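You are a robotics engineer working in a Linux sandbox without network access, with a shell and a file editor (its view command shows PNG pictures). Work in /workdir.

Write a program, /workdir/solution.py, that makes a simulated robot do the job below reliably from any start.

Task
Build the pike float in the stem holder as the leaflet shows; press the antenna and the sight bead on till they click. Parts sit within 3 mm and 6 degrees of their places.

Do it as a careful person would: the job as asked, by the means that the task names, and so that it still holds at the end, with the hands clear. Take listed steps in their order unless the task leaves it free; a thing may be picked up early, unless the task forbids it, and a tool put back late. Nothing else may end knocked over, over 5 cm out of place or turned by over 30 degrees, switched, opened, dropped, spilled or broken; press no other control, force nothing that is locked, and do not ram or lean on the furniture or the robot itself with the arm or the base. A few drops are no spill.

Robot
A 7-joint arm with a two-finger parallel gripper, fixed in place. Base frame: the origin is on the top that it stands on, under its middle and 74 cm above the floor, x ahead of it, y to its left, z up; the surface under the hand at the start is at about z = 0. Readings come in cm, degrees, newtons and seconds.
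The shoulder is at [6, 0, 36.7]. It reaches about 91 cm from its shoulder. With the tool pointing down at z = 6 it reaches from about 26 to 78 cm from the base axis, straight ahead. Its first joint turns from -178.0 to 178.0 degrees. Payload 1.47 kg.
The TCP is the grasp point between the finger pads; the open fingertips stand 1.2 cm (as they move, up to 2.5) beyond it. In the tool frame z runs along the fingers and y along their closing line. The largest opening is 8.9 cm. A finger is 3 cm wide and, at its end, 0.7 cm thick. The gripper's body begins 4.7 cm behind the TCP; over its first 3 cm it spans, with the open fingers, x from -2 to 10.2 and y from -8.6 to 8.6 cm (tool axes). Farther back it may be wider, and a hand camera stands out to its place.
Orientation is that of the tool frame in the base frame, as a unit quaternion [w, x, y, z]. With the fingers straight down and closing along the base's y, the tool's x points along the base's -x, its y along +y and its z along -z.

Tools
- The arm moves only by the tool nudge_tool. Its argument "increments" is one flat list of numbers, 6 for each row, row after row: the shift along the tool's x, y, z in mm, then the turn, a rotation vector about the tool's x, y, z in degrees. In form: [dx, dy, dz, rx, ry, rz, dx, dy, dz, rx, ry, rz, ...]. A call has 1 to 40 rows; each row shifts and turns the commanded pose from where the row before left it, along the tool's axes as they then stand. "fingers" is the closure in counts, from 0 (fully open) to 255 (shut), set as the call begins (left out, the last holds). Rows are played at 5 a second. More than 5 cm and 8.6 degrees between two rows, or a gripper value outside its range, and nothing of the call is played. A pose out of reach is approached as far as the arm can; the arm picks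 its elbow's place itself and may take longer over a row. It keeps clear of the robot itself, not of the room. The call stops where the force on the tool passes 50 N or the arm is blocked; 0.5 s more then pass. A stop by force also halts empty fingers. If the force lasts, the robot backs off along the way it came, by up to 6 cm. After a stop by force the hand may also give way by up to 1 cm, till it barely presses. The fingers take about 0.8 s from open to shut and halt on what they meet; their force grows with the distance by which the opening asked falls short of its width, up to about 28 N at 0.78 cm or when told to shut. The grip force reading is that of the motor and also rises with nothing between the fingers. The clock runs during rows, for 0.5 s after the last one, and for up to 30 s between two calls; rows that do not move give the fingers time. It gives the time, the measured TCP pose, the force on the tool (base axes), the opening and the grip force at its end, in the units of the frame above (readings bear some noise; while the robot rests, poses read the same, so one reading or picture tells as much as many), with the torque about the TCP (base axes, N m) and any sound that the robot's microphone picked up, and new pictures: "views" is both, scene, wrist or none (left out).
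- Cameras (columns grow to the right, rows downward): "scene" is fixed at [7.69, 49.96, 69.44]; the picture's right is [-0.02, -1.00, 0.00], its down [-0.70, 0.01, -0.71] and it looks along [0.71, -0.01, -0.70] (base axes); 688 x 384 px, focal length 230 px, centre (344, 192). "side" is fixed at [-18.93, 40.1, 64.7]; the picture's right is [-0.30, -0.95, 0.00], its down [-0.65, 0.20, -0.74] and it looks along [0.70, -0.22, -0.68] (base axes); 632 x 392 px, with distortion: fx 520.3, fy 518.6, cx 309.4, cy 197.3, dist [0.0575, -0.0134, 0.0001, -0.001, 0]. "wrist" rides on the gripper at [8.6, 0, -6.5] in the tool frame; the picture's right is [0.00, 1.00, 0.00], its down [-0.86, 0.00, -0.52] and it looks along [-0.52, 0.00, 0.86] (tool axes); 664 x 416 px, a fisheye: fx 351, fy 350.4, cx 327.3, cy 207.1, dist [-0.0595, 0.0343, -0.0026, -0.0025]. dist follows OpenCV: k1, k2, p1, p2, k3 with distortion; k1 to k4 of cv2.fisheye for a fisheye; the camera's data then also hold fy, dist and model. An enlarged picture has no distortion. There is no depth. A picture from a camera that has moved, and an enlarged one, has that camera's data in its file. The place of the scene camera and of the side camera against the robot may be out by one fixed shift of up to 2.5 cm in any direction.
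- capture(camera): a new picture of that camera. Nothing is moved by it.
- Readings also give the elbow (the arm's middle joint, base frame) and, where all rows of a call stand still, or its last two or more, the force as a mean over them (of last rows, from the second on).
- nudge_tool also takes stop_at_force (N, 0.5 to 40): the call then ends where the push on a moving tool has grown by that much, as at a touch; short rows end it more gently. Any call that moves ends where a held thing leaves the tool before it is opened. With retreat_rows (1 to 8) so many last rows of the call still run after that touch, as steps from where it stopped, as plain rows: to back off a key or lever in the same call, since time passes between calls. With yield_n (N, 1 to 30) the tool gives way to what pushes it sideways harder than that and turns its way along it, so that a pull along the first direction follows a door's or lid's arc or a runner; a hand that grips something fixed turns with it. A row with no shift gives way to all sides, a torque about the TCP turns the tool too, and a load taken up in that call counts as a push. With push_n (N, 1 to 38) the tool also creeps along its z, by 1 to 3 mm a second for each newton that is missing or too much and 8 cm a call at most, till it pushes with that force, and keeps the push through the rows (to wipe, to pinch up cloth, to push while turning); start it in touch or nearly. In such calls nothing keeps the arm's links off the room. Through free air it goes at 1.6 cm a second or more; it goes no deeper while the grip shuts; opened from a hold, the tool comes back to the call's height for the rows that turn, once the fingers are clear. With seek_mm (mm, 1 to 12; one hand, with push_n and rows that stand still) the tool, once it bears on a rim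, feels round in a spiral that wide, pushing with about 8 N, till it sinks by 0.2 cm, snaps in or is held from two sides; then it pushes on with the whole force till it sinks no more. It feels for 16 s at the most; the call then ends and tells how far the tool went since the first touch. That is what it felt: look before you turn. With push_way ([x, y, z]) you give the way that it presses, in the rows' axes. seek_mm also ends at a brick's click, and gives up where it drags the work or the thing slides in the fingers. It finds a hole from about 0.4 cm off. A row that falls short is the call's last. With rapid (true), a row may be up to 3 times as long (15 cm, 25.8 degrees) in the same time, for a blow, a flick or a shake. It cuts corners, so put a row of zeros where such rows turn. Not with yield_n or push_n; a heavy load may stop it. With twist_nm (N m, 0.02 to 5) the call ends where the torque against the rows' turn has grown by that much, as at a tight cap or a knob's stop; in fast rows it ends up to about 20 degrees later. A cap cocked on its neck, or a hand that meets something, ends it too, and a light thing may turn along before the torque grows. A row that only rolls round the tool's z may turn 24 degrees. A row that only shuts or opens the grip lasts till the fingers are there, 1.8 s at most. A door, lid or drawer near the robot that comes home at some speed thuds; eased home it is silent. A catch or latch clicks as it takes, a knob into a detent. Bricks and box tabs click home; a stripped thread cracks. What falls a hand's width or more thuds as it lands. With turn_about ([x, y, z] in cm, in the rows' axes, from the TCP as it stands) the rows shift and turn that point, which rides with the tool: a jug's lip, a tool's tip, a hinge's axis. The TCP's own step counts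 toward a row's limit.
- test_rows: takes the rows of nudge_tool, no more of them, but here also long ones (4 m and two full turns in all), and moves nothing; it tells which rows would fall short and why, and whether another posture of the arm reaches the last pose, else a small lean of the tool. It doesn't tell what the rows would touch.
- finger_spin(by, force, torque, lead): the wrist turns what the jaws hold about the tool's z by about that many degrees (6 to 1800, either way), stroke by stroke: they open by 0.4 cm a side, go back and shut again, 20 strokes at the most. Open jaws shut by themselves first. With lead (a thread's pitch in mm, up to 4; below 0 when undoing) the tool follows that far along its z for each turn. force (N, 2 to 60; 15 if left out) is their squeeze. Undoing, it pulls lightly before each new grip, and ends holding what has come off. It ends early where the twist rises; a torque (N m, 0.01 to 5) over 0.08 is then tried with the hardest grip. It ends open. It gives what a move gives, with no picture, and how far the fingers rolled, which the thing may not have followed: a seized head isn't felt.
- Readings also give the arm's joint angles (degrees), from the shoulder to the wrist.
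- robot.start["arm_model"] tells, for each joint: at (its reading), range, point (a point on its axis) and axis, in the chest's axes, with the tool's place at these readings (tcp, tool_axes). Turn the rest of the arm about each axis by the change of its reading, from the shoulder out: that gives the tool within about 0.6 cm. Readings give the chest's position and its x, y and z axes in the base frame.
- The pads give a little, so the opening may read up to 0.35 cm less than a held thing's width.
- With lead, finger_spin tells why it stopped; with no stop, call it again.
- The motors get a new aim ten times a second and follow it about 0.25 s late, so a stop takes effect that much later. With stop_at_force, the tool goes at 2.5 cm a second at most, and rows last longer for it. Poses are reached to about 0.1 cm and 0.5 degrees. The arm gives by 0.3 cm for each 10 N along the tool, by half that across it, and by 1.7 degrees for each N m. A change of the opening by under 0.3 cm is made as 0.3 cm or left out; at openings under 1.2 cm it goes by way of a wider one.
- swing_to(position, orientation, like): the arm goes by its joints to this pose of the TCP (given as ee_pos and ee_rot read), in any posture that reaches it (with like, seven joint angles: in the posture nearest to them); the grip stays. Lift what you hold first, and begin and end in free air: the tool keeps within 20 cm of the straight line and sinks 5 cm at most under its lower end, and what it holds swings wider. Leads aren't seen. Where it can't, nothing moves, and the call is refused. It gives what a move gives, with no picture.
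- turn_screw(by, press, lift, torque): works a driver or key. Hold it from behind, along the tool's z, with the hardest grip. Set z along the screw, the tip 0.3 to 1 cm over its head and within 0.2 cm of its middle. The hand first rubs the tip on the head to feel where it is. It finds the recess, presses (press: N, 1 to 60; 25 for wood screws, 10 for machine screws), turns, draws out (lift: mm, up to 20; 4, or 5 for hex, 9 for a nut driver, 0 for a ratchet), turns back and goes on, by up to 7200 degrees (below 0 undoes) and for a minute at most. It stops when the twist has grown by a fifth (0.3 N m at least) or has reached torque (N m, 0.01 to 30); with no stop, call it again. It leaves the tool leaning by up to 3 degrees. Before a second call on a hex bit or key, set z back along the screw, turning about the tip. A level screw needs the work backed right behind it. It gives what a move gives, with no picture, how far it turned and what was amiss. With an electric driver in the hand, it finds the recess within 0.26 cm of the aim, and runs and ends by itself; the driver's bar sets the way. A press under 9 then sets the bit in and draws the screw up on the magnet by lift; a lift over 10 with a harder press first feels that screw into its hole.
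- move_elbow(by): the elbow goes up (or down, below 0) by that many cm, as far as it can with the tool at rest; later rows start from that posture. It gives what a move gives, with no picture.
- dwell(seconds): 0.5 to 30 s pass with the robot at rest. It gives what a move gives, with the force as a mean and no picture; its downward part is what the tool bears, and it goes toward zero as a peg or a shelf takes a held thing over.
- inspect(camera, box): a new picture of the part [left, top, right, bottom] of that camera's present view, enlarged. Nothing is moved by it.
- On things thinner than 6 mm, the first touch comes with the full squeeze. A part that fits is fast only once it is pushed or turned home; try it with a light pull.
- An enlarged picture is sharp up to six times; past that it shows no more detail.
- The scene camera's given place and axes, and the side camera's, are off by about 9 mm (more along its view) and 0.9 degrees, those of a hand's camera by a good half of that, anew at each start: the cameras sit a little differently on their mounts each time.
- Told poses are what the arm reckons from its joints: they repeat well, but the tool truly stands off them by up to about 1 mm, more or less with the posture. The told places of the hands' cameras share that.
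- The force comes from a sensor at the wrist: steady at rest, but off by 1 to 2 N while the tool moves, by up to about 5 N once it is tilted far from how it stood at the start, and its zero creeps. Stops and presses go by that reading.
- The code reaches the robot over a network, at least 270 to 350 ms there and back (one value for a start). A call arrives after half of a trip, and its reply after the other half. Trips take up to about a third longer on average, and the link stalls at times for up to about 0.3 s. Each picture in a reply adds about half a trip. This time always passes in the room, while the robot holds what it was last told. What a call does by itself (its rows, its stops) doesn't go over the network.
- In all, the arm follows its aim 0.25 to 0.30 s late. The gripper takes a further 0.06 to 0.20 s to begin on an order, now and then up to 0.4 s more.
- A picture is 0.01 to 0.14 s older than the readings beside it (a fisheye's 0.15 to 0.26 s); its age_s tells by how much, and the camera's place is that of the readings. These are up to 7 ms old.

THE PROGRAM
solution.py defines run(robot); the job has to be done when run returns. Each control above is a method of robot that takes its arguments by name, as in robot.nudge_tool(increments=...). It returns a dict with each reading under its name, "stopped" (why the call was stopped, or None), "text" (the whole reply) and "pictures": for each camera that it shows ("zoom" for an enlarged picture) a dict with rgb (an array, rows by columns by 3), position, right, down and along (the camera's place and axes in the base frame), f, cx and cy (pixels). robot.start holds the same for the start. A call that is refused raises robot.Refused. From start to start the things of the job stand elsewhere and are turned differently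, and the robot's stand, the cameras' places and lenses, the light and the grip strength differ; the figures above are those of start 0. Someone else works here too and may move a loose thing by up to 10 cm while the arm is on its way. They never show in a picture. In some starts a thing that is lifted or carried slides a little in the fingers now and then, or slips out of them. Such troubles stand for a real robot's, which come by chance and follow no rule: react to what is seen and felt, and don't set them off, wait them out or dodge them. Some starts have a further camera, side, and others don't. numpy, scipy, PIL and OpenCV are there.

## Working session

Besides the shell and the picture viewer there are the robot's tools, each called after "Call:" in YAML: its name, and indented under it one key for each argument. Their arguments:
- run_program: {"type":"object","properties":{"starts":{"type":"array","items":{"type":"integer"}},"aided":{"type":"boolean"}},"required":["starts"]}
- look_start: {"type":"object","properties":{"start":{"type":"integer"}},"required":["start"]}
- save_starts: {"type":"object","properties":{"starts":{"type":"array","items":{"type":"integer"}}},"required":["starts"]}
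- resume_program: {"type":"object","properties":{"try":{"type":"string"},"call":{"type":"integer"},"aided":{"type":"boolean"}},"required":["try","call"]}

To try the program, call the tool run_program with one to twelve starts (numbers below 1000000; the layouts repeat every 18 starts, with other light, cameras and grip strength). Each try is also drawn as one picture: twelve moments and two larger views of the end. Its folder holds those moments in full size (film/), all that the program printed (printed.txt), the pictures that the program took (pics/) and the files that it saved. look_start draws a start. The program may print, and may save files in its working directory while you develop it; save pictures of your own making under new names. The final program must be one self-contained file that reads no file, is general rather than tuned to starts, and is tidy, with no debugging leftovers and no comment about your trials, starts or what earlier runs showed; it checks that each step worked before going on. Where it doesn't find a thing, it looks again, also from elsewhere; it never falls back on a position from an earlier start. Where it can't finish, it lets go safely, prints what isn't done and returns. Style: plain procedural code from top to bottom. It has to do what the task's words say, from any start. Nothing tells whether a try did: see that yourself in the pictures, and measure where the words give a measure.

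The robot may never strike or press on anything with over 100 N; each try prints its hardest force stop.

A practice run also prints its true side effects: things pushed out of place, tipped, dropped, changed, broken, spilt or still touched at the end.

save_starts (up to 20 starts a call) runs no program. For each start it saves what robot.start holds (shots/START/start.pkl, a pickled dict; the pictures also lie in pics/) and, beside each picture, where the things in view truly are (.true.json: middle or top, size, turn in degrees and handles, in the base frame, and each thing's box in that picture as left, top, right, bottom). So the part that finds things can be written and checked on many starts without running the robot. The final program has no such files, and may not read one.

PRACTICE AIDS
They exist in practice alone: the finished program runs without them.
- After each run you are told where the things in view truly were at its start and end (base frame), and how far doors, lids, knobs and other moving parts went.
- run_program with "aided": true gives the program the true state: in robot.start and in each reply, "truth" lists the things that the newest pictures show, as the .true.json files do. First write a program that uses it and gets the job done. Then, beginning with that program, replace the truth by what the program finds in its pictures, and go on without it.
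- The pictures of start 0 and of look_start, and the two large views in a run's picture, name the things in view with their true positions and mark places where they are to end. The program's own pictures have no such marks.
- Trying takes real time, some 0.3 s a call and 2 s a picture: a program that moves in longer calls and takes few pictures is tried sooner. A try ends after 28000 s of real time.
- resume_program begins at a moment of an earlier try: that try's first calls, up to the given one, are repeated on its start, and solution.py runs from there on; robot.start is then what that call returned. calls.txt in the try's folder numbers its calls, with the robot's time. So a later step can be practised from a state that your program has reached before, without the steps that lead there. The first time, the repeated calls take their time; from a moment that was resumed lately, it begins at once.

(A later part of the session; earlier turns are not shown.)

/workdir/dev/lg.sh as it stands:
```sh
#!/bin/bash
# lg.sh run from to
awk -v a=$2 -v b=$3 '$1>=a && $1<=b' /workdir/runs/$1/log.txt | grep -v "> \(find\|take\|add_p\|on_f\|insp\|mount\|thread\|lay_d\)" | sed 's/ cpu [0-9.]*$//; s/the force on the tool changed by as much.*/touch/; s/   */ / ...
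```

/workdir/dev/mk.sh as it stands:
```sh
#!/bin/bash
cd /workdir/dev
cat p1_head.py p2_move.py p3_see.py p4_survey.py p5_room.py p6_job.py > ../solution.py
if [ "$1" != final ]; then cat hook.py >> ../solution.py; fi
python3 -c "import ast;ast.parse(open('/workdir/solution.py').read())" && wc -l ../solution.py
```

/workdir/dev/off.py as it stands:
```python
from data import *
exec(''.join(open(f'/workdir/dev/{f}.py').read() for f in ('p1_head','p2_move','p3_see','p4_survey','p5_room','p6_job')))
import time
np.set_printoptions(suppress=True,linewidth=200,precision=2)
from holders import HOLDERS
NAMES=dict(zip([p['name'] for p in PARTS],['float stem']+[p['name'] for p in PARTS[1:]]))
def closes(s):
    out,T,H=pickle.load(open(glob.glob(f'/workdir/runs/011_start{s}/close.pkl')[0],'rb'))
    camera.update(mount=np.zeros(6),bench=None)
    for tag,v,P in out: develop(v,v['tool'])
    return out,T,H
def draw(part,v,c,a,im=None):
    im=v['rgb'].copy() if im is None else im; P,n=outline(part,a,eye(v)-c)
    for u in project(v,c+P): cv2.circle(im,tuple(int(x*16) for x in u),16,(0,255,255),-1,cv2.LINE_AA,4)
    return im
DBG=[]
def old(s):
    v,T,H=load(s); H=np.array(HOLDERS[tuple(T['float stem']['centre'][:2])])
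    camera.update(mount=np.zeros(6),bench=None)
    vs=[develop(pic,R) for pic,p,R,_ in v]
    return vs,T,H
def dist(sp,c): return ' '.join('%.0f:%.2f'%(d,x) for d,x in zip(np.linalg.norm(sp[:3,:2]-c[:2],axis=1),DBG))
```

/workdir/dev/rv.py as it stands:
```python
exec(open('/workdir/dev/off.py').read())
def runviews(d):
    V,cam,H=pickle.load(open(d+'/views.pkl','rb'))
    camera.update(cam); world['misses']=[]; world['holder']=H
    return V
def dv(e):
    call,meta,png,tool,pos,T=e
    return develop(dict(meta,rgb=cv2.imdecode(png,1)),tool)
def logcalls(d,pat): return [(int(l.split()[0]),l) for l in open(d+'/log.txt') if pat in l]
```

```bash
cd /workdir/dev; ./lg.sh 030_start112 195 580 195 | grep -E "left the tool|< (find|plan_grasp|take|mount|lay_down|plan_mount|thread)|spots balsa" | cut -c1-215 | head -40; grep STOP ../runs/030_start112/log.txt | grep -vE "touch|left the|changed by as much" | cut -c1-220
```

```text
 230 487.5 < find None TRUE [77.0, 27.2, 1.8] tilt 73
 253 530.4 spots balsa belly ([72.32 27.2 ], [ 43.82 -11.05], [14.57 12.7 ], [60.82 36.2 ], [29.07 32.95], [27.07 41.2 ]) ([76.03 27.68 2.79], [-0.94 -0.22 0.28]) TRUE [77.0, 27.2, 1.8] tilt 73
 259 570.6 < find ([76.89 27.07 1.97], [0.35 0.89 0.28]) TRUE [77.0, 27.2, 1.8] tilt 73
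 259 570.6 < plan_grasp balsa belly (187.28, [77.35 28.23 3.56], R(yaw -112 pitch -24.0), 5.30, ([-1.78 0. 0.95], [0.99 0. 0.14]), True) TRUE [77.0, 27.2, 1.8] tilt 73
 265 586.6 < take None TRUE [77.0, 27.2, 1.8] tilt 73
 281 613.6 spots balsa belly ([16.57 16.95], [70.57 8.45], [74.82 27.7 ], [58.07 3.95], [15.07 12.45], [62.57 36.45]) ([13.9 15.07 3.03], [-0.91 -0.29 0.28]) TRUE [77.0, 27.2, 1.8] tilt 73
 303 666.7 < find ([76.96 27.1 1.96], [0.33 0.9 0.29]) TRUE [77.0, 27.2, 1.8] tilt 73
 303 666.7 < plan_grasp balsa belly (169.82, [77.28 27.97 3.37], R(yaw -110 pitch -42.0), 5.30, ([-1.63 -0. 0.43], [ 0.91 -0. 0.42]), True) TRUE [77.0, 27.2, 1.8] tilt 73
 309 683.1 < take None TRUE [77.0, 27.2, 1.8] tilt 73
 326 714.6 spots balsa belly ([61.57 18.7 ], [74.82 27.7 ], [70.82 17.7 ], [16.07 11.7 ], [68.32 35.45], [59.82 3.95]) ([65.09 18.22 1.99], [-0.97 0.01 0.25]) TRUE [77.0, 27.2, 1.8] tilt 73
 338 752.1 < find ([76.96 27.12 1.97], [0.34 0.9 0.28]) TRUE [77.0, 27.2, 1.8] tilt 73
 338 752.1 < plan_grasp balsa belly (175.95, [77.28 28. 3.36], R(yaw -111 pitch -42.0), 5.30, ([-1.62 0. 0.41], [ 0.9 -0. 0.43]), True) TRUE [77.0, 27.2, 1.8] tilt 73
 344 767.9 < take None TRUE [77.0, 27.2, 1.8] tilt 73
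 364 799.4 spots balsa belly ([73.07 26.7 ], [12.82 16.7 ], [29.57 31.95], [57.57 3.45], [60.32 -3.8 ], [62.32 36.2 ]) ([76.99 27.09 1.96], [0.33 0.9 0.3 ]) TRUE [77.0, 27.2, 1.8] tilt 73
 370 837.0 < find ([76.97 27.12 1.96], [0.33 0.9 0.29]) TRUE [77.0, 27.2, 1.8] tilt 73
 370 837.0 < plan_grasp balsa belly (187.84, [77.29 27.98 3.37], R(yaw -110 pitch -42.0), 5.30, ([-1.63 0. 0.43], [ 0.91 -0. 0.42]), True) TRUE [77.0, 27.2, 1.8] tilt 73
 376 854.7 < take None TRUE [77.0, 27.2, 1.8] tilt 73
 393 887.8 spots balsa belly ([68.57 35.45], [75.07 27.7 ], [70.82 17.95], [60.57 -3.8 ], [14.57 3.2 ], [60.07 3.7 ]) ([72.03 35.63 2.92], [-0.88 -0.26 0.39]) TRUE [77.0, 27.2, 1.8] tilt 73
 433 984.1 < find ([76.95 27.09 1.96], [0.33 0.9 0.29]) TRUE [77.0, 27.2, 1.8] tilt 73
 433 984.1 < plan_grasp balsa belly (193.85, [77.27 27.97 3.36], R(yaw -110 pitch -42.0), 5.30, ([-1.63 -0. 0.42], [0.9 0. 0.43]), True) TRUE [77.0, 27.2, 1.8] tilt 73
 439 998.2 < take None TRUE [77.0, 27.2, 1.8] tilt 73
 464 1040.7 spots balsa belly ([72.82 27.2 ], [29.07 32.7 ], [24.32 26.7 ], [64.32 18.2 ], [56.07 8.45], [14.82 12.2 ]) ([76.88 27.07 1.96], [0.3 0.91 0.3 ]) TRUE [77.0, 27.2, 1.8] tilt 73
 503 1132.1 < find ([76.97 27.13 1.96], [0.33 0.9 0.3 ]) TRUE [77.0, 27.2, 1.8] tilt 73
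 503 1132.1 < plan_grasp balsa belly (197.55, [77.23 27.84 3.19], R(yaw -110 pitch -54.0), 5.30, ([-1.44 -0. 0.11], [0.8 0. 0.6]), True) TRUE [77.0, 27.2, 1.8] tilt 73
 510 1148.2 < take None TRUE [77.0, 27.2, 1.8] tilt 73
 527 1179.3 spots balsa belly ([74.82 27.7 ], [13.07 16.7 ], [16.32 10.45], [62.82 36.45], [62.07 -2.8 ], [16.32 3.45]) ([77.04 27.07 1.97], [0.33 0.9 0.28]) TRUE [77.0, 27.2, 1.8] tilt 73
 574 1287.0 < find None TRUE [77.0, 27.2, 1.8] tilt 73
 261  580.2     - swing [71.16, 23.25, 29.23] F [2.7, 0.5, 3.9] op 5.28 STOP the force on the tool passed its limit at 70 N (the readings are from after the stop); the ['stops so far: 1, the hardest at 70 N']
 340  761.4     - swing [69.69, 18.6, 28.55] F [-0.7, -0.7, 0.0] op 5.24 STOP the force on the tool passed its limit at 68 N (the readings are from after the stop); the ['stops so far: 2, the hardest at 70 N']
```

```bash
cd /workdir/dev; ./lg.sh 030_start112 200 226 170 | cut -c1-190
```

```text
 200 430.3 - nudge [23.47, 12.42, 28.86] F [0.0, -0.2, -0.1] op 8.88 
 202 430.3 < match balsa belly ([13.68 4.12 2.9 ], [0.39 0.85 0.35], 0.02) TRUE [77.0, 27.2, 1.8] tilt 73
 203 433.9 - nudge [33.26, 19.43, 28.96] F [-0.3, -0.2, -0.1] op 8.88 
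 204 438.2 - swing [49.81, 18.49, 29.03] F [-0.2, -0.2, 0.0] op 8.88 
 207 446.2 - swing [54.89, 9.82, 29.01] F [-0.1, -0.2, -0.1] op 8.88 
 209 446.2 < match balsa belly ([62.97 20.6 1.99], [-0.18 -0.94 0.29], 0.00) TRUE [77.0, 27.2, 1.8] tilt 73
 210 450.7 - swing [37.16, 32.91, 28.99] F [-0.2, -0.3, -0.1] op 8.88 
 213 455.2 - swing [27.52, 30.32, 29.0] F [0.0, -0.2, -0.1] op 8.88 
 215 455.2 < match balsa belly ([29.37 42.4 1.51], [ 0.28 -0.9 0.34], 0.08) TRUE [77.0, 27.2, 1.8] tilt 73
 216 464.1 - swing [46.41, 26.05, 28.97] F [-0.3, -0.4, 0.0] op 8.88 
 219 472.2 - swing [49.03, 16.39, 29.04] F [-0.2, -0.2, -0.2] op 8.88 
 221 472.2 < match balsa belly ([52.85 25.76 1.56], [-0.42 -0.86 0.3 ], 0.00) TRUE [77.0, 27.2, 1.8] tilt 73
 222 478.6 - swing [38.12, 7.27, 29.04] F [-0.3, -0.4, 0.0] op 8.88 
 223 480.5 - nudge [23.43, 3.95, 28.9] F [0.0, -0.1, 0.1] op 8.88 
 226 483.5 - nudge [38.15, 7.33, 28.94] F [-0.3, -0.2, 0.2] op 8.88 
```

```bash
cd /workdir/dev; ./lg.sh 030_start112 160 200 190 | grep -vE "< match|inhand" | cut -c1-210;  ./lg.sh 030_start112 259 265 190
```

```text
 160 350.6 - swing [46.11, 24.03, 28.99] F [0.0, -0.2, -0.2] op 8.84 
 162 350.6 < on_float ([36.48 26.66 4.66], [-0.01 0. 1. ]) TRUE [36.5, 26.7, 4.7] tilt 0
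 162 350.6 < add_part True TRUE [36.5, 26.7, 4.7] tilt 0
 163 355.0 - swing [26.78, 38.46, 28.94] F [0.1, -0.4, 0.0] op 8.84 
 166 358.7 - swing [18.1, 33.42, 29.0] F [-0.1, -0.1, -0.3] op 8.84 
 168 358.7 < find ([16.81 44.86 2.41], [ 0. -0. -1.]) TRUE [16.8, 45.0, 2.4] tilt 180
 168 358.7 < plan_grasp balsa belly (29.76, [16.81 45.01 2.82], R(yaw -269 pitch 12.0), 6.00, ([0.22 0. 0.37], [ 0.21 -0. 0.98]), False) TRUE [16.8, 45.0, 2.4] tilt 180
 169 362.5 - nudge [18.11, 33.42, 28.98] F [-0.2, -0.2, -0.4] op 6.04 
 170 363.9 - swing [16.91, 43.56, 29.03] F [0.0, -0.2, -0.1] op 6.04 
 171 372.6 - nudge [16.91, 43.68, 9.46] F [-0.1, -0.3, 0.0] op 6.04 
 173 376.7 - nudge [16.72, 44.75, 3.82] F [-0.2, -0.4, 0.0] op 6.04 
 174 377.8 - nudge [16.88, 44.84, 3.87] F [-0.1, -0.4, -0.1] op 6.04 
 175 379.0 - nudge [16.73, 44.73, 3.76] F [0.0, -0.1, 0.0] op 6.04 
 176 380.1 - nudge [16.75, 44.75, 3.78] F [0.0, -0.2, 0.0] op 6.04 
 177 382.4 - nudge [16.82, 44.94, 2.79] F [0.0, -0.4, 0.0] op 6.04 
 178 384.5 - nudge [16.82, 44.94, 2.83] F [0.0, -0.3, 0.3] op 4.48 
 180 387.7 - nudge [16.83, 44.97, 6.83] F [-0.1, -0.4, -0.2] op 4.48 
 180 387.7 < take ([ 0.2 -0. 0.38], [ 0.21 -0. 0.98]) TRUE [16.8, 45.0, 6.4] tilt 180
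 181 391.2 - nudge [16.78, 44.94, 28.92] F [-0.2, -0.3, -0.1] op 4.48 
 182 394.4 - swing [57.42, 9.12, 29.04] F [-0.1, -0.3, -0.4] op 4.48 
 183 397.5 - nudge [57.41, 9.0, 29.05] F [-0.3, 0.1, -0.6] op 1.28 STOP stopped in row 11: the held thing left the tool; the commanded pose is now the measured on ['heard: thud']
 184 399.8 - nudge [57.5, 8.89, 29.03] F [-0.4, 0.0, -0.4] op 2.48 
 185 402.1 - nudge [57.4, 11.55, 30.58] F [-0.3, 0.1, -0.6] op 2.48 
 186 403.8 - nudge [57.42, 11.5, 30.6] F [-0.4, 0.1, -0.6] op 8.88 
 186 403.8 < lay_down None TRUE [77.0, 27.2, 1.8] tilt 73
 187 407.1 - nudge [57.48, 11.51, 30.62] F [-0.2, -0.2, -0.2] op 8.88 
 188 409.4 - swing [25.08, 36.39, 29.01] F [-0.1, -0.2, 0.0] op 8.88 
 191 417.0 - swing [13.04, 34.73, 28.98] F [-0.1, -0.4, 0.0] op 8.88 
 194 422.7 - swing [20.23, 28.11, 29.0] F [-0.4, -0.2, -0.1] op 8.88 
 195 424.2 - nudge [14.78, 17.49, 29.01] F [-0.3, -0.3, 0.0] op 8.88 
 198 427.0 - nudge [20.13, 28.27, 28.92] F [-0.3, -0.3, -0.2] op 8.88 
 199 428.8 - swing [30.84, 17.66, 29.02] F [-0.2, -0.1, 0.0] op 8.88 
 200 430.3 - nudge [23.47, 12.42, 28.86] F [0.0, -0.2, -0.1] op 8.88 
 259 570.6 < match balsa belly ([76.89 27.07 1.85], [0.35 0.89 0.28], 0.76) TRUE [77.0, 27.2, 1.8] tilt 73
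 259 570.6 < match balsa belly ([76.89 27.06 1.88], [0.35 0.9 0.27], 0.75) TRUE [77.0, 27.2, 1.8] tilt 73
 259 570.6 < find ([76.89 27.07 1.97], [0.35 0.89 0.28]) TRUE [77.0, 27.2, 1.8] tilt 73
 259 570.6 < plan_grasp balsa belly (187.28, [77.35 28.23 3.56], R(yaw -112 pitch -24.0), 5.30, ([-1.78 0. 0.95], [0.99 0. 0.14]), True) TRUE [77.0, 27.2, 1.8] tilt 73
 260 576.8 - nudge [65.27, 20.15, 28.98] F [-0.3, -0.2, 0.1] op 5.28 
 261 580.2 - swing [71.16, 23.25, 29.23] F [2.7, 0.5, 3.9] op 5.28 STOP the force on the tool passed its limit at 70 N (the readings are from after the stop); the ['stops so far: 1, the hard
 262 581.4 - nudge [70.72, 22.07, 27.86] F [-0.1, -0.5, 0.3] op 5.28 STOP stopped in row 2: touch
 263 582.8 - nudge [70.72, 22.1, 27.97] F [-0.5, -0.2, 0.3] op 6.48 ['stops so far: 1, the hardest at 70 N']
 264 585.0 - nudge [70.41, 21.41, 30.92] F [-0.2, -0.4, 0.3] op 6.48 ['stops so far: 1, the hardest at 70 N']
 265 586.6 - nudge [70.39, 21.44, 30.87] F [-0.2, -0.5, 0.1] op 8.88 ['stops so far: 1, the hardest at 70 N']
 265 586.6 < take None TRUE [77.0, 27.2, 1.8] tilt 73
 265 586.6 > survey_again balsa belly 3
```

View /workdir/runs/030_start112/film.png

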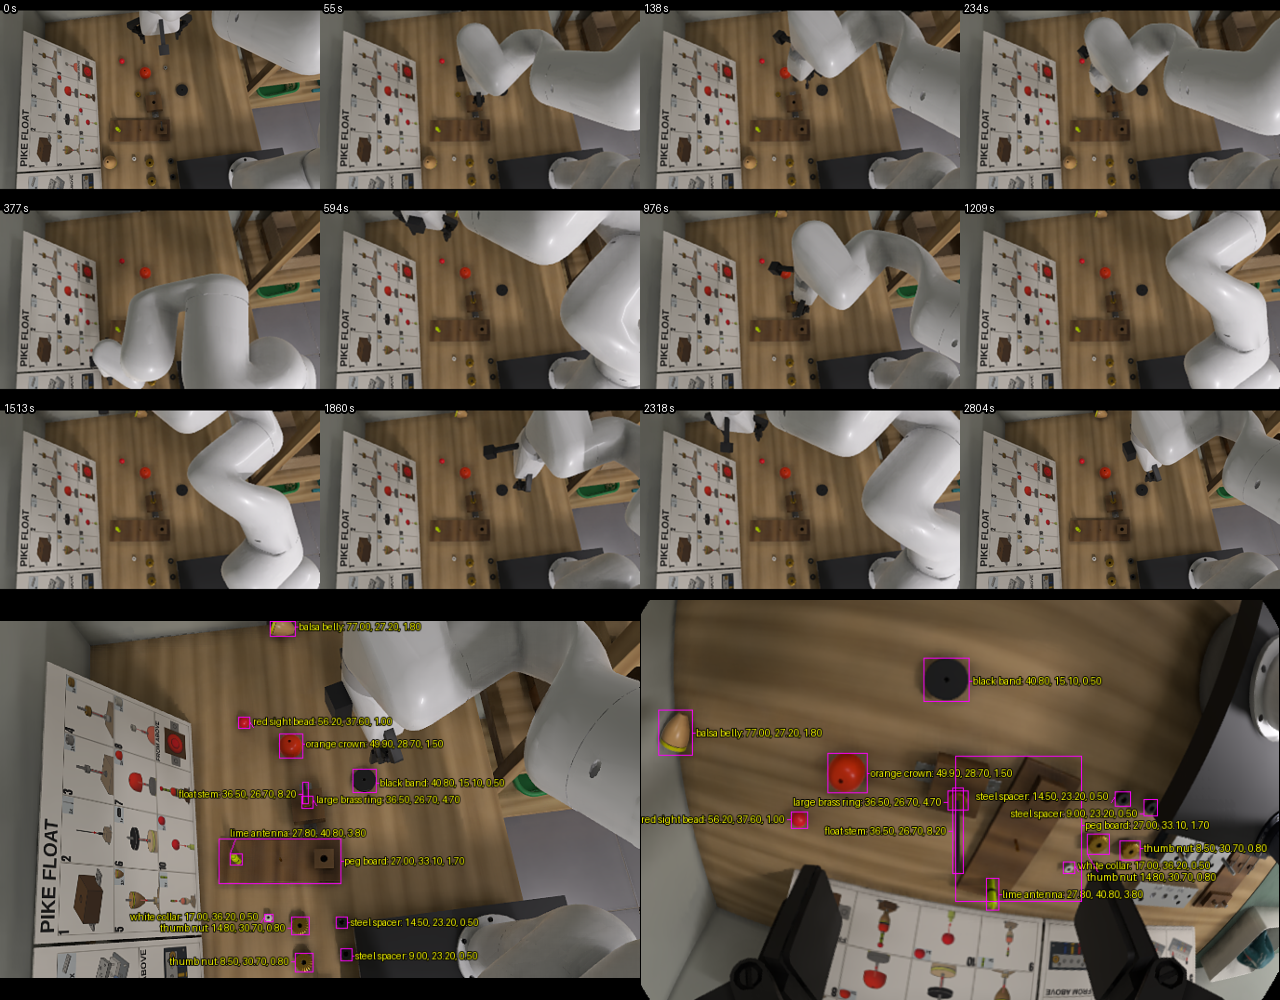

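```bash
cd /workdir/dev; sed -i "s/world\['poses'\]\[part\['name'\]\]=(C,A); p=plan_grasp/now['opening']=grip_width(part); world['poses'][part['name']]=(C,A); p=plan_grasp/" t52.py; timeout 570 python3 t52.py 030,027,026_start50,026_start34,026_start35,026_start25,023_start6,023_start11,023_start15,023_start8
```

```text
027_start39 balsa belly old ('12.97', 'yaw -161 pitch 24.0') new (np.float64(30.2), -190, 12)
done 18
```

```bash
cd /workdir/dev; ./mk.sh; rm -rf /workdir/runs/00[1-8]_*/pics /workdir/runs/01[2-9]_*/pics /workdir/runs/02[0-5]_*/pics; du -sh /workdir/runs
```

```text
1350 ../solution.py
8.3G	/workdir/runs
```

Call:
run_program:
  starts: [114,115,134,135,118,119]
  aided: true

```text
start 114: the program ran to its end; ended at 1156 s after 545 calls; force stops 0; side effects: none; picture: runs/031_start114/film.png
truly, at the start (base frame, cm): float stem middle [35.7, 20.6, 8.6], turned 0.0 degrees; small steel ring middle [60.1, 36.9, 0.5], turned -176.0 degrees; large brass ring middle [52.9, 37.5, 0.5], turned -179.0 degrees; balsa belly middle [52.3, 30.5, 2.4], turned -25.0 degrees; black band middle [76.8, 25.1, 0.5], turned 56.0 degrees; orange crown middle [57.4, 13.9, 1.5], turned -61.0 degrees; white collar middle [58.1, 21.1, 0.5], turned 138.0 degrees; lime antenna middle [35.8, 36.6, 3.8], turned 0.0 degrees; red sight bead middle [42.1, 7.6, 1.0], turned 113.0 degrees; steel spacer middle [24.5, 18.2, 0.5], turned 0.0 degrees; peg board middle [35.7, 28.9, 1.7], turned 0.0 degrees; steel spacer middle [19.0, 18.2, 0.5], turned 0.0 degrees; thumb nut middle [24.8, 25.7, 0.8], turned 0.0 degrees; stock red and navy float middle [67.3, -37.6, 30.2], turned 158.0 degrees; blue-lidded stock jar middle [65.7, -40.0, 37.1],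 turned 180.0 degrees
truly, at the end (base frame, cm): float stem middle [46.5, 21.7, 8.2], turned 1.0 degrees; small steel ring middle [46.6, 21.6, 3.7], turned -131.0 degrees; large brass ring middle [46.6, 21.6, 4.6], turned -61.0 degrees; balsa belly middle [46.6, 21.6, 7.5], turned -35.0 degrees; black band middle [46.6, 21.6, 10.3], turned 2.0 degrees; orange crown middle [46.6, 21.6, 12.3], turned -44.0 degrees; white collar middle [46.6, 21.6, 14.3], turned 101.0 degrees; lime antenna middle [46.5, 21.7, 17.7], turned 129.0 degrees; red sight bead middle [46.5, 21.7, 20.7], turned 130.0 degrees; peg board middle [35.7, 28.9, 1.7], turned -1.0 degrees; thumb nut middle [24.8, 25.7, 0.8], turned 0.0 degrees; pike float leaflet middle [48.9, 52.4, 13.3], turned 1.0 degrees; steel spacer middle [24.5, 18.2, 0.5], turned 0.0 degrees; thumb nut middle [18.5, 25.7, 0.8], turned 0.0 degrees; steel spacer middle [19.0, 18.2, 0.5], turned 0.0 degrees
104 take failed small steel ring
349 take failed white collar
built 9 calls 545 clock 1154.5 cpu 125

start 115: the program ran to its end; ended at 1161 s after 578 calls; force stops 0; side effects: none; picture: runs/031_start115/film.png
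truly, at the start (base frame, cm): float stem middle [35.3, 17.2, 8.6], turned 6.0 degrees; small steel ring middle [44.8, 17.3, 0.5], turned -82.0 degrees; large brass ring middle [63.9, 21.1, 0.5], turned -107.0 degrees; balsa belly middle [59.1, 34.8, 2.4], turned 175.0 degrees; black band middle [46.4, 10.3, 0.5], turned -6.0 degrees; orange crown middle [55.7, 16.6, 1.5], turned -7.0 degrees; white collar middle [44.7, 39.5, 0.5], turned 137.0 degrees; lime antenna middle [33.6, 33.1, 3.8], turned 6.0 degrees; red sight bead middle [58.9, 29.2, 1.0], turned 20.0 degrees; thumb nut middle [24.8, 30.7, 0.8], turned 0.0 degrees; thumb nut middle [18.5, 30.7, 0.8], turned 0.0 degrees; steel spacer middle [24.5, 23.2, 0.5], turned 0.0 degrees; steel spacer middle [19.0, 23.2, 0.5], turned 0.0 degrees; peg board middle [34.4, 25.4, 1.7], turned 6.0 degrees; mould top middle [4.0, 38.7, 0.8], turned 0.0 degrees; sinker mould leaflet middle [4.0, 58.1, 13.3], turned 0.0 degrees
truly, at the end (base frame, cm): float stem middle [46.5, 26.7, 8.2], turned 10.0 degrees; small steel ring middle [46.5, 26.7, 3.7], turned -16.0 degrees; large brass ring middle [46.5, 26.7, 4.6], turned -137.0 degrees; balsa belly middle [46.5, 26.6, 7.5], turned 180.0 degrees; black band middle [46.5, 26.7, 10.3], turned 10.0 degrees; orange crown middle [46.5, 26.7, 12.3], turned -35.0 degrees; white collar middle [46.5, 26.7, 14.3], turned 124.0 degrees; lime antenna middle [46.5, 26.7, 17.7], turned 32.0 degrees; red sight bead middle [46.5, 26.7, 20.7], turned 16.0 degrees; pike float leaflet middle [46.5, 58.1, 13.3], turned 0.0 degrees; peg board middle [34.4, 25.4, 1.7], turned 6.0 degrees; thumb nut middle [24.8, 30.7, 0.8], turned 0.0 degrees; steel spacer middle [24.5, 23.2, 0.5],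 turned 0.0 degrees; thumb nut middle [18.5, 30.7, 0.8], turned 0.0 degrees; steel spacer middle [19.0, 23.2, 0.5], turned 0.0 degrees
152 mount failed large brass ring
188 mount failed large brass ring
493 take failed red sight bead
built 9 calls 578 clock 1159.7 cpu 125

start 134: the program ran to its end; ended at 982 s after 486 calls; force stops 0; side effects: none; picture: runs/031_start134/film.png
truly, at the start (base frame, cm): float stem middle [22.9, 24.0, 8.6], turned -4.0 degrees; small steel ring middle [32.8, 36.2, 0.5], turned 132.0 degrees; large brass ring middle [43.3, 18.7, 0.5], turned -99.0 degrees; balsa belly middle [57.7, 19.7, 2.4], turned 68.0 degrees; black band middle [53.0, 29.4, 0.5], turned -70.0 degrees; orange crown middle [41.9, 40.5, 1.5], turned 130.0 degrees; white collar middle [45.7, 14.5, 0.5], turned -121.0 degrees; lime antenna middle [24.1, 39.9, 3.8], turned -4.0 degrees; red sight bead middle [28.0, 16.3, 1.0], turned 171.0 degrees; stock red and navy float middle [54.8, -33.3, 30.2], turned 31.0 degrees; stock red and navy float middle [57.3, -32.6, 30.2], turned 158.0 degrees; blue-lidded stock jar middle [55.7, -35.0, 37.1], turned 180.0 degrees
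truly, at the end (base frame, cm): float stem middle [36.5, 26.7, 8.2], turned -20.0 degrees; small steel ring middle [36.5, 26.7, 3.7], turned 108.0 degrees; large brass ring middle [36.5, 26.7, 4.6], turned -72.0 degrees; balsa belly middle [36.5, 26.7, 7.5], turned 89.0 degrees; black band middle [36.5, 26.7, 10.3], turned -57.0 degrees; orange crown middle [36.5, 26.7, 12.3], turned 144.0 degrees; white collar middle [36.5, 26.7, 14.3], turned -96.0 degrees; lime antenna middle [36.5, 26.7, 17.7], turned 32.0 degrees; red sight bead middle [36.5, 26.7, 20.7], turned -169.0 degrees; peg board middle [23.5, 32.2, 1.7], turned -4.0 degrees; steel spacer middle [14.5, 23.2, 0.5], turned 0.0 degrees; thumb nut middle [14.8, 30.7, 0.8], turned 0.0 degrees; steel spacer middle [9.0, 23.2, 0.5], turned 0.0 degrees; thumb nut middle [8.5, 30.7, 0.8], turned 0.0 degrees; pike float leaflet middle [37.6, 58.2, 13.3], turned 1.0 degrees
built 9 calls 486 clock 980.9 cpu 113

start 135: the program ran to its end; ended at 1856 s after 942 calls; force stops 0; side effects: none; picture: runs/031_start135/film.png
truly, at the start (base frame, cm): float stem middle [44.0, 22.2, 8.6], turned 0.0 degrees; small steel ring middle [59.4, 20.4, 0.5], turned -27.0 degrees; large brass ring middle [70.0, 31.5, 0.5], turned 71.0 degrees; balsa belly middle [54.0, 42.2, 2.4], turned 169.0 degrees; black band middle [53.1, 14.0, 0.5], turned 58.0 degrees; orange crown middle [82.9, 32.2, 1.5], turned 175.0 degrees; white collar middle [59.6, 14.2, 0.5], turned -24.0 degrees; lime antenna middle [44.0, 38.2, 3.8], turned 0.0 degrees; red sight bead middle [73.9, 38.1, 1.0], turned -11.0 degrees; thumb nut middle [28.5, 30.7, 0.8], turned 0.0 degrees; mould top middle [14.0, 38.7, 0.8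], turned 0.0 degrees; steel spacer middle [29.0, 23.2, 0.5], turned 0.0 degrees; thumb nut middle [34.8, 30.7, 0.8], turned 0.0 degrees; steel spacer middle [34.5, 23.2, 0.5], turned 0.0 degrees; sinker mould leaflet middle [14.0, 58.1, 13.3], turned 0.0 degrees; red core pin middle [-0.3, 26.0, 1.4], turned 0.0 degrees
truly, at the end (base frame, cm): float stem middle [56.5, 26.7, 8.2], turned -4.0 degrees; small steel ring middle [56.5, 26.6, 3.7], turned 51.0 degrees; large brass ring middle [56.5, 26.6, 4.6], turned 51.0 degrees; balsa belly middle [56.5, 26.6, 7.5], turned -119.0 degrees; black band middle [56.5, 26.6, 10.3], turned 67.0 degrees; orange crown middle [56.5, 26.6, 12.3], turned 150.0 degrees; white collar middle [56.5, 26.7, 14.3], turned -14.0 degrees; lime antenna middle [56.5, 26.6, 17.7], turned 28.0 degrees; red sight bead middle [4.5, 11.1, 0.9], turned 112.0 degrees; peg board middle [44.0, 30.5, 1.7], turned 0.0 degrees; steel spacer middle [34.5, 23.2, 0.5], turned 0.0 degrees; pike float leaflet middle [56.5, 58.0, 13.3], turned 0.0 degrees; thumb nut middle [34.8, 30.7, 0.8], turned 0.0 degrees
367 take failed lime antenna
476 mount failed red sight bead
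495 find failed red sight bead
501 on_float failed red sight bead
523 find failed red sight bead
529 on_float failed red sight bead
547 find failed red sight bead
553 on_float failed red sight bead
569 find failed red sight bead
575 on_float failed red sight bead
591 find failed red sight bead
597 on_float failed red sight bead
613 find failed red sight bead
619 on_float failed red sight bead
635 find failed red sight bead
641 on_float failed red sight bead
663 find failed red sight bead
669 on_float failed red sight bead
693 find failed red sight bead
699 on_float failed red sight bead
715 find failed red sight bead
721 on_float failed red sight bead
737 find failed red sight bead
743 on_float failed red sight bead
759 find failed red sight bead
765 on_float failed red sight bead
781 find failed red sight bead
787 on_float failed red sight bead
809 find failed red sight bead
815 on_float failed red sight bead
831 find failed red sight bead
837 on_float failed red sight bead
853 find failed red sight bead
859 on_float failed red sight bead
886 find failed red sight bead
892 on_float failed red sight bead
914 find failed red sight bead
920 on_float failed red sight bead
936 find failed red sight bead
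942 on_float failed red sight bead
Not put on: red sight bead
built 8 calls 942 clock 1854.4 cpu 198

start 118: the program ran to its end; ended at 987 s after 490 calls; force stops 0; side effects: none; picture: runs/031_start118/film.png
truly, at the start (base frame, cm): float stem middle [29.0, 22.2, 8.6], turned 0.0 degrees; small steel ring middle [35.0, 9.8, 0.5], turned -1.0 degrees; large brass ring middle [39.3, 18.9, 0.5], turned 123.0 degrees; balsa belly middle [53.4, 37.6, 2.4], turned -125.0 degrees; black band middle [43.3, 41.5, 0.5], turned 57.0 degrees; orange crown middle [62.2, 25.8, 1.5], turned 60.0 degrees; white collar middle [38.3, 8.7, 0.5], turned -7.0 degrees; lime antenna middle [29.0, 38.2, 3.8], turned 0.0 degrees; red sight bead middle [18.9, 39.9, 1.0], turned -130.0 degrees; peg board middle [29.0, 30.4, 1.7], turned 0.0 degrees; steel spacer middle [19.5, 23.2, 0.5], turned 0.0 degrees; thumb nut middle [19.8, 30.7, 0.8], turned 0.0 degrees; steel spacer middle [14.0, 23.2, 0.5], turned 0.0 degrees; thumb nut middle [13.5, 30.7, 0.8], turned 0.0 degrees
truly, at the end (base frame, cm): float stem middle [41.5, 26.7, 8.2], turned -5.0 degrees; small steel ring middle [41.5, 26.7, 3.7], turned 36.0 degrees; large brass ring middle [41.5, 26.7, 4.6], turned 98.0 degrees; balsa belly middle [41.5, 26.7, 7.5], turned -131.0 degrees; black band middle [41.5, 26.6, 10.3], turned 145.0 degrees; orange crown middle [41.5, 26.6, 12.3], turned 73.0 degrees; white collar middle [41.5, 26.7, 14.3], turned 12.0 degrees; lime antenna middle [41.5, 26.7, 17.7], turned -37.0 degrees; red sight bead middle [41.5, 26.7, 20.7], turned -134.0 degrees; pike float leaflet middle [41.5, 58.1, 13.3], turned 0.0 degrees; peg board middle [29.0, 30.4,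 1.7], turned 0.0 degrees; thumb nut middle [19.8, 30.7, 0.8], turned 0.0 degrees; steel spacer middle [19.5, 23.2, 0.5], turned 0.0 degrees; thumb nut middle [13.5, 30.7, 0.8], turned 0.0 degrees; steel spacer middle [14.0, 23.2, 0.5], turned 0.0 degrees
built 9 calls 490 clock 985.7 cpu 87

start 119: the program ran to its end; ended at 1124 s after 502 calls; force stops 0; side effects: none; picture: runs/031_start119/film.png
truly, at the start (base frame, cm): float stem middle [28.1, 21.1, 8.6], turned 0.0 degrees; small steel ring middle [39.8, 40.2, 0.5], turned 79.0 degrees; large brass ring middle [56.1, 31.1, 0.5], turned -34.0 degrees; balsa belly middle [48.9, 13.1, 2.4], turned -8.0 degrees; black band middle [30.8, 12.4, 0.5], turned -53.0 degrees; orange crown middle [51.2, 22.1, 1.5], turned 94.0 degrees; white collar middle [22.7, 46.1, 0.5], turned -58.0 degrees; lime antenna middle [28.0, 37.1, 3.8], turned 0.0 degrees; red sight bead middle [65.9, 26.8, 1.0], turned 133.0 degrees; peg board middle [28.1, 29.3, 1.7], turned 0.0 degrees; steel spacer middle [19.5, 23.2, 0.5], turned 0.0 degrees; stock red and navy float middle [59.8, -33.3, 30.2], turned 31.0 degrees; stock red and navy float middle [62.3, -32.6, 30.2], turned 158.0 degrees
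truly, at the end (base frame, cm): float stem middle [41.5, 26.7, 8.2], turned -15.0 degrees; small steel ring middle [41.5, 26.6, 3.7], turned -131.0 degrees; large brass ring middle [41.5, 26.6, 4.6], turned -30.0 degrees; balsa belly middle [41.5, 26.7, 7.5], turned 88.0 degrees; black band middle [41.5, 26.7, 10.3], turned -43.0 degrees; orange crown middle [41.5, 26.7, 12.3], turned 133.0 degrees; white collar middle [41.5, 26.7, 14.3], turned -1.0 degrees; lime antenna middle [41.5, 26.7, 17.7], turned -50.0 degrees; red sight bead middle [41.5, 26.7, 20.7], turned 144.0 degrees; pike float leaflet middle [50.3, 56.3, 13.3], turned -5.0 degrees; peg board middle [28.1, 29.3, 1.7], turned 0.0 degrees; thumb nut middle [19.8, 30.7, 0.8], turned 0.0 degrees; steel spacer middle [19.5, 23.2, 0.5], turned 0.0 degrees
184 take failed balsa belly
built 9 calls 502 clock 1122.2 cpu 114
```

```bash
cd /workdir/dev; ./lg.sh 031_start135 468 478 190 | grep -vE "< match|inhand" | cut -c1-200; echo; ./lg.sh 031_start115 146 152 170 | grep " - "; ./lg.sh 031_start115 183 188 170 | grep " - "; for a in 114:104 114:349 115:493 135:367 119:184; do s=${a%:*}; c=${a#*:}; echo "== $a"; ./lg.sh 031_start$s $((c-12)) $c 150 | grep -E "< match|STOP|< take" | cut -c1-150; done
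```

```text
 468 1002.9 - nudge [73.91, 38.29, 3.08] F [0.8, 0.3, 0.3] op 3.72 
 469 1004.3 - nudge [73.91, 38.29, 3.08] F [0.9, 0.3, 0.5] op 2.23 
 471 1007.4 - nudge [73.86, 38.22, 7.0] F [1.1, 0.0, 0.2] op 2.23 
 471 1007.4 < take ([-0.92 -0. 1.85], [ 0.41 0. -0.91]) TRUE [73.8, 38.1, 4.9] tilt 0
 471 1007.4 < plan_mount red sight bead R(yaw -152 pitch -24.0) TRUE [73.8, 38.1, 4.9] tilt 0
 472 1010.1 - nudge [73.81, 38.18, 29.15] F [0.9, 0.4, 0.4] op 2.23 
 473 1012.9 - swing [53.24, 20.55, 29.07] F [1.1, 0.7, 0.5] op 2.23 
 474 1014.9 - nudge [53.23, 20.55, 26.14] F [1.2, 0.5, 0.1] op 2.23 
 476 1018.8 - nudge [50.16, 26.44, 26.2] F [0.2, 0.1, 0.4] op 0.0 STOP stopped in row 8: the held thing left the tool; the commanded pose is now the measured one ['heard: thud']
 476 1018.8 < mount False TRUE [29.1, 19.3, 1.3] tilt 56
 477 1020.1 - nudge [50.16, 26.44, 26.19] F [0.6, 0.2, 0.4] op 1.2 
 478 1022.1 - nudge [49.05, 25.91, 29.0] F [1.1, 0.1, 0.9] op 1.2 

 146 293.3 - nudge [63.81, 21.23, 2.7] F [-0.3, 0.8, 0.0] op 3.56 
 147 294.6 - nudge [63.81, 21.22, 2.68] F [-0.3, 0.8, -0.1] op 2.07 
 149 297.6 - nudge [63.82, 21.2, 6.74] F [-0.2, 0.6, -0.8] op 2.07 
 150 300.3 - nudge [63.75, 21.22, 29.02] F [-0.2, 0.7, -0.2] op 2.07 
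 151 301.8 - swing [56.14, 22.61, 30.06] F [-1.3, 1.6, 0.8] op 0.0 STOP the held thing left the tool; the commanded pose is now the measured one ['heard: thud']
 152 303.8 - nudge [59.25, 21.69, 29.43] F [-0.4, 0.5, -0.1] op 0.0 
 183 395.4 - nudge [61.21, 11.48, 3.97] F [0.0, 1.0, -0.4] op 3.52 
 184 396.4 - nudge [61.25, 11.5, 4.06] F [-0.2, 1.0, -0.5] op 3.52 
 185 398.6 - nudge [60.99, 11.22, 3.06] F [-0.2, 1.4, -0.7] op 3.52 
 186 400.0 - nudge [60.94, 11.2, 3.15] F [0.0, 1.0, -0.2] op 2.07 
 188 403.0 - nudge [61.01, 11.24, 7.12] F [-0.1, 1.0, -0.9] op 2.07 
== 114:104
 100 220.2 < match small steel ring ([60.21 36.6 0.45], [-0. -0. 1.], 0.10) TRUE [59.8, 27.8, 0.5] tilt 0
 104 228.6 < take None TRUE [59.8, 27.8, 0.5] tilt 0
== 114:349
 339 774.8 < match white collar ([58.14 21.07 0.57], [-0. -0. 1.], 0.99) TRUE [58.1, 21.1, 0.5] tilt 0
 344 783.5 < match white collar ([58.23 21.1 0.57], [-0. -0. 1.], 0.92) TRUE [58.1, 21.1, 0.5] tilt 0
 345 786.2 - nudge [58.14, 21.08, 5.98] F [-0.6, -0.1, 0.0] op 0.0 STOP stopped in row 7: the held thing left the tool; the commanded pose is now the 
 349 793.6 < take None TRUE [58.2, 21.1, 0.5] tilt 0
== 115:493
 489 1004.7 < match red sight bead ([58.76 29.52 1.01], [-0. 0. 1.], 0.00) TRUE [51.5, 34.4, 1.0] tilt 0
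 493 1013.4 < take None TRUE [51.5, 34.4, 1.0] tilt 0
== 135:367
 358 782.6 < match lime antenna ([43.95 38.31 3.88], [-0. -0. 1.], 0.91) TRUE [44.0, 38.2, 3.8] tilt 0
 362 790.2 < match lime antenna ([43.95 38.27 3.88], [-0. -0. 1.], 0.46) TRUE [44.0, 38.2, 3.8] tilt 0
 363 793.1 - nudge [44.04, 38.3, 9.67] F [0.6, 0.4, 0.6] op 0.0 STOP stopped in row 8: the held thing left the tool; the commanded pose is now the mea
 367 800.3 < take None TRUE [44.0, 38.2, 3.8] tilt 0
== 119:184
 172 385.7 < match balsa belly ([48.86 13.14 2.44], [ 0. -0. 1.], 0.95) TRUE [48.9, 13.1, 2.4] tilt 0
 176 400.4 < match balsa belly ([48.89 13.12 2.44], [ 0. -0. 1.], 0.96) TRUE [48.9, 13.1, 2.4] tilt 0
 180 408.6 < match balsa belly ([48.81 13.07 2.44], [ 0. -0. 1.], 0.00) TRUE [53.7, 3.0, 1.8] tilt 73
 184 417.3 < take None TRUE [53.7, 3.0, 1.8] tilt 73
```

```bash
cd /workdir/dev; ./lg.sh 031_start119 172 184 170 | cut -c1-170; python3 - <<'E'
exec(open('rv.py').read())
V=runviews('/workdir/runs/031_start119')
es=[e for e in V if 174<=e[0]<=181]
print([(e[0],e[5]['balsa belly']['centre']) for e in es])
cv2.imwrite('a.png',np.hstack([cv2.resize(cv2.imdecode(e[2],1),(400,400)) for e in es])[...,::-1])
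E
```

```text
 172 385.7 < match balsa belly ([48.86 13.14 2.44], [ 0. -0. 1.], 0.95) TRUE [48.9, 13.1, 2.4] tilt 0
 172 385.7 < find ([48.86 13.14 2.44], [ 0. -0. 1.]) TRUE [48.9, 13.1, 2.4] tilt 0
 172 385.7 < plan_grasp balsa belly (0.02, [48.86 13.14 5.43], R(yaw -162 pitch -0.0), 6.00, ([ 0. -0. 2.99], [-0. 0. -1.]), False) TRUE [48.9, 13.1, 2.4] tilt 0
 173 390.1 - nudge [46.6, 22.46, 28.99] F [-0.2, 0.1, -0.3] op 5.98 
 174 392.6 - swing [48.84, 13.1, 28.96] F [-0.2, 0.5, 0.0] op 5.98 
 175 400.4 - nudge [48.89, 13.16, 12.32] F [-0.1, -0.2, -0.4] op 5.98 
 176 400.4 < match balsa belly ([48.89 13.12 2.44], [ 0. -0. 1.], 0.96) TRUE [48.9, 13.1, 2.4] tilt 0
 177 404.5 - nudge [48.87, 13.14, 6.46] F [-0.3, 0.4, 0.2] op 5.98 
 178 406.8 - nudge [48.84, 13.14, 5.39] F [-0.2, 0.4, -0.1] op 5.98 
 179 408.6 - nudge [48.82, 13.13, 5.39] F [-0.1, 0.5, -0.2] op 0.0 
 180 408.6 < match balsa belly ([48.81 13.07 2.44], [ 0. -0. 1.], 0.00) TRUE [53.7, 3.0, 1.8] tilt 73
 181 410.9 - nudge [48.82, 13.13, 5.39] F [-0.1, 0.4, -0.3] op 1.19 
 182 413.0 - nudge [48.88, 13.14, 8.41] F [0.0, 0.2, -0.3] op 1.19 
 183 415.3 - nudge [48.75, 13.19, 29.06] F [-0.4, 0.4, 0.0] op 1.19 
 184 417.3 - nudge [48.76, 13.18, 28.98] F [-0.2, 0.1, -0.2] op 8.89 
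 184 417.3 < take None TRUE [53.7, 3.0, 1.8] tilt 73
 184 417.3 > survey_again balsa belly 1
[(176, [48.9, 13.1, 2.4]), (180, [53.7, 3.0, 1.8])]
```

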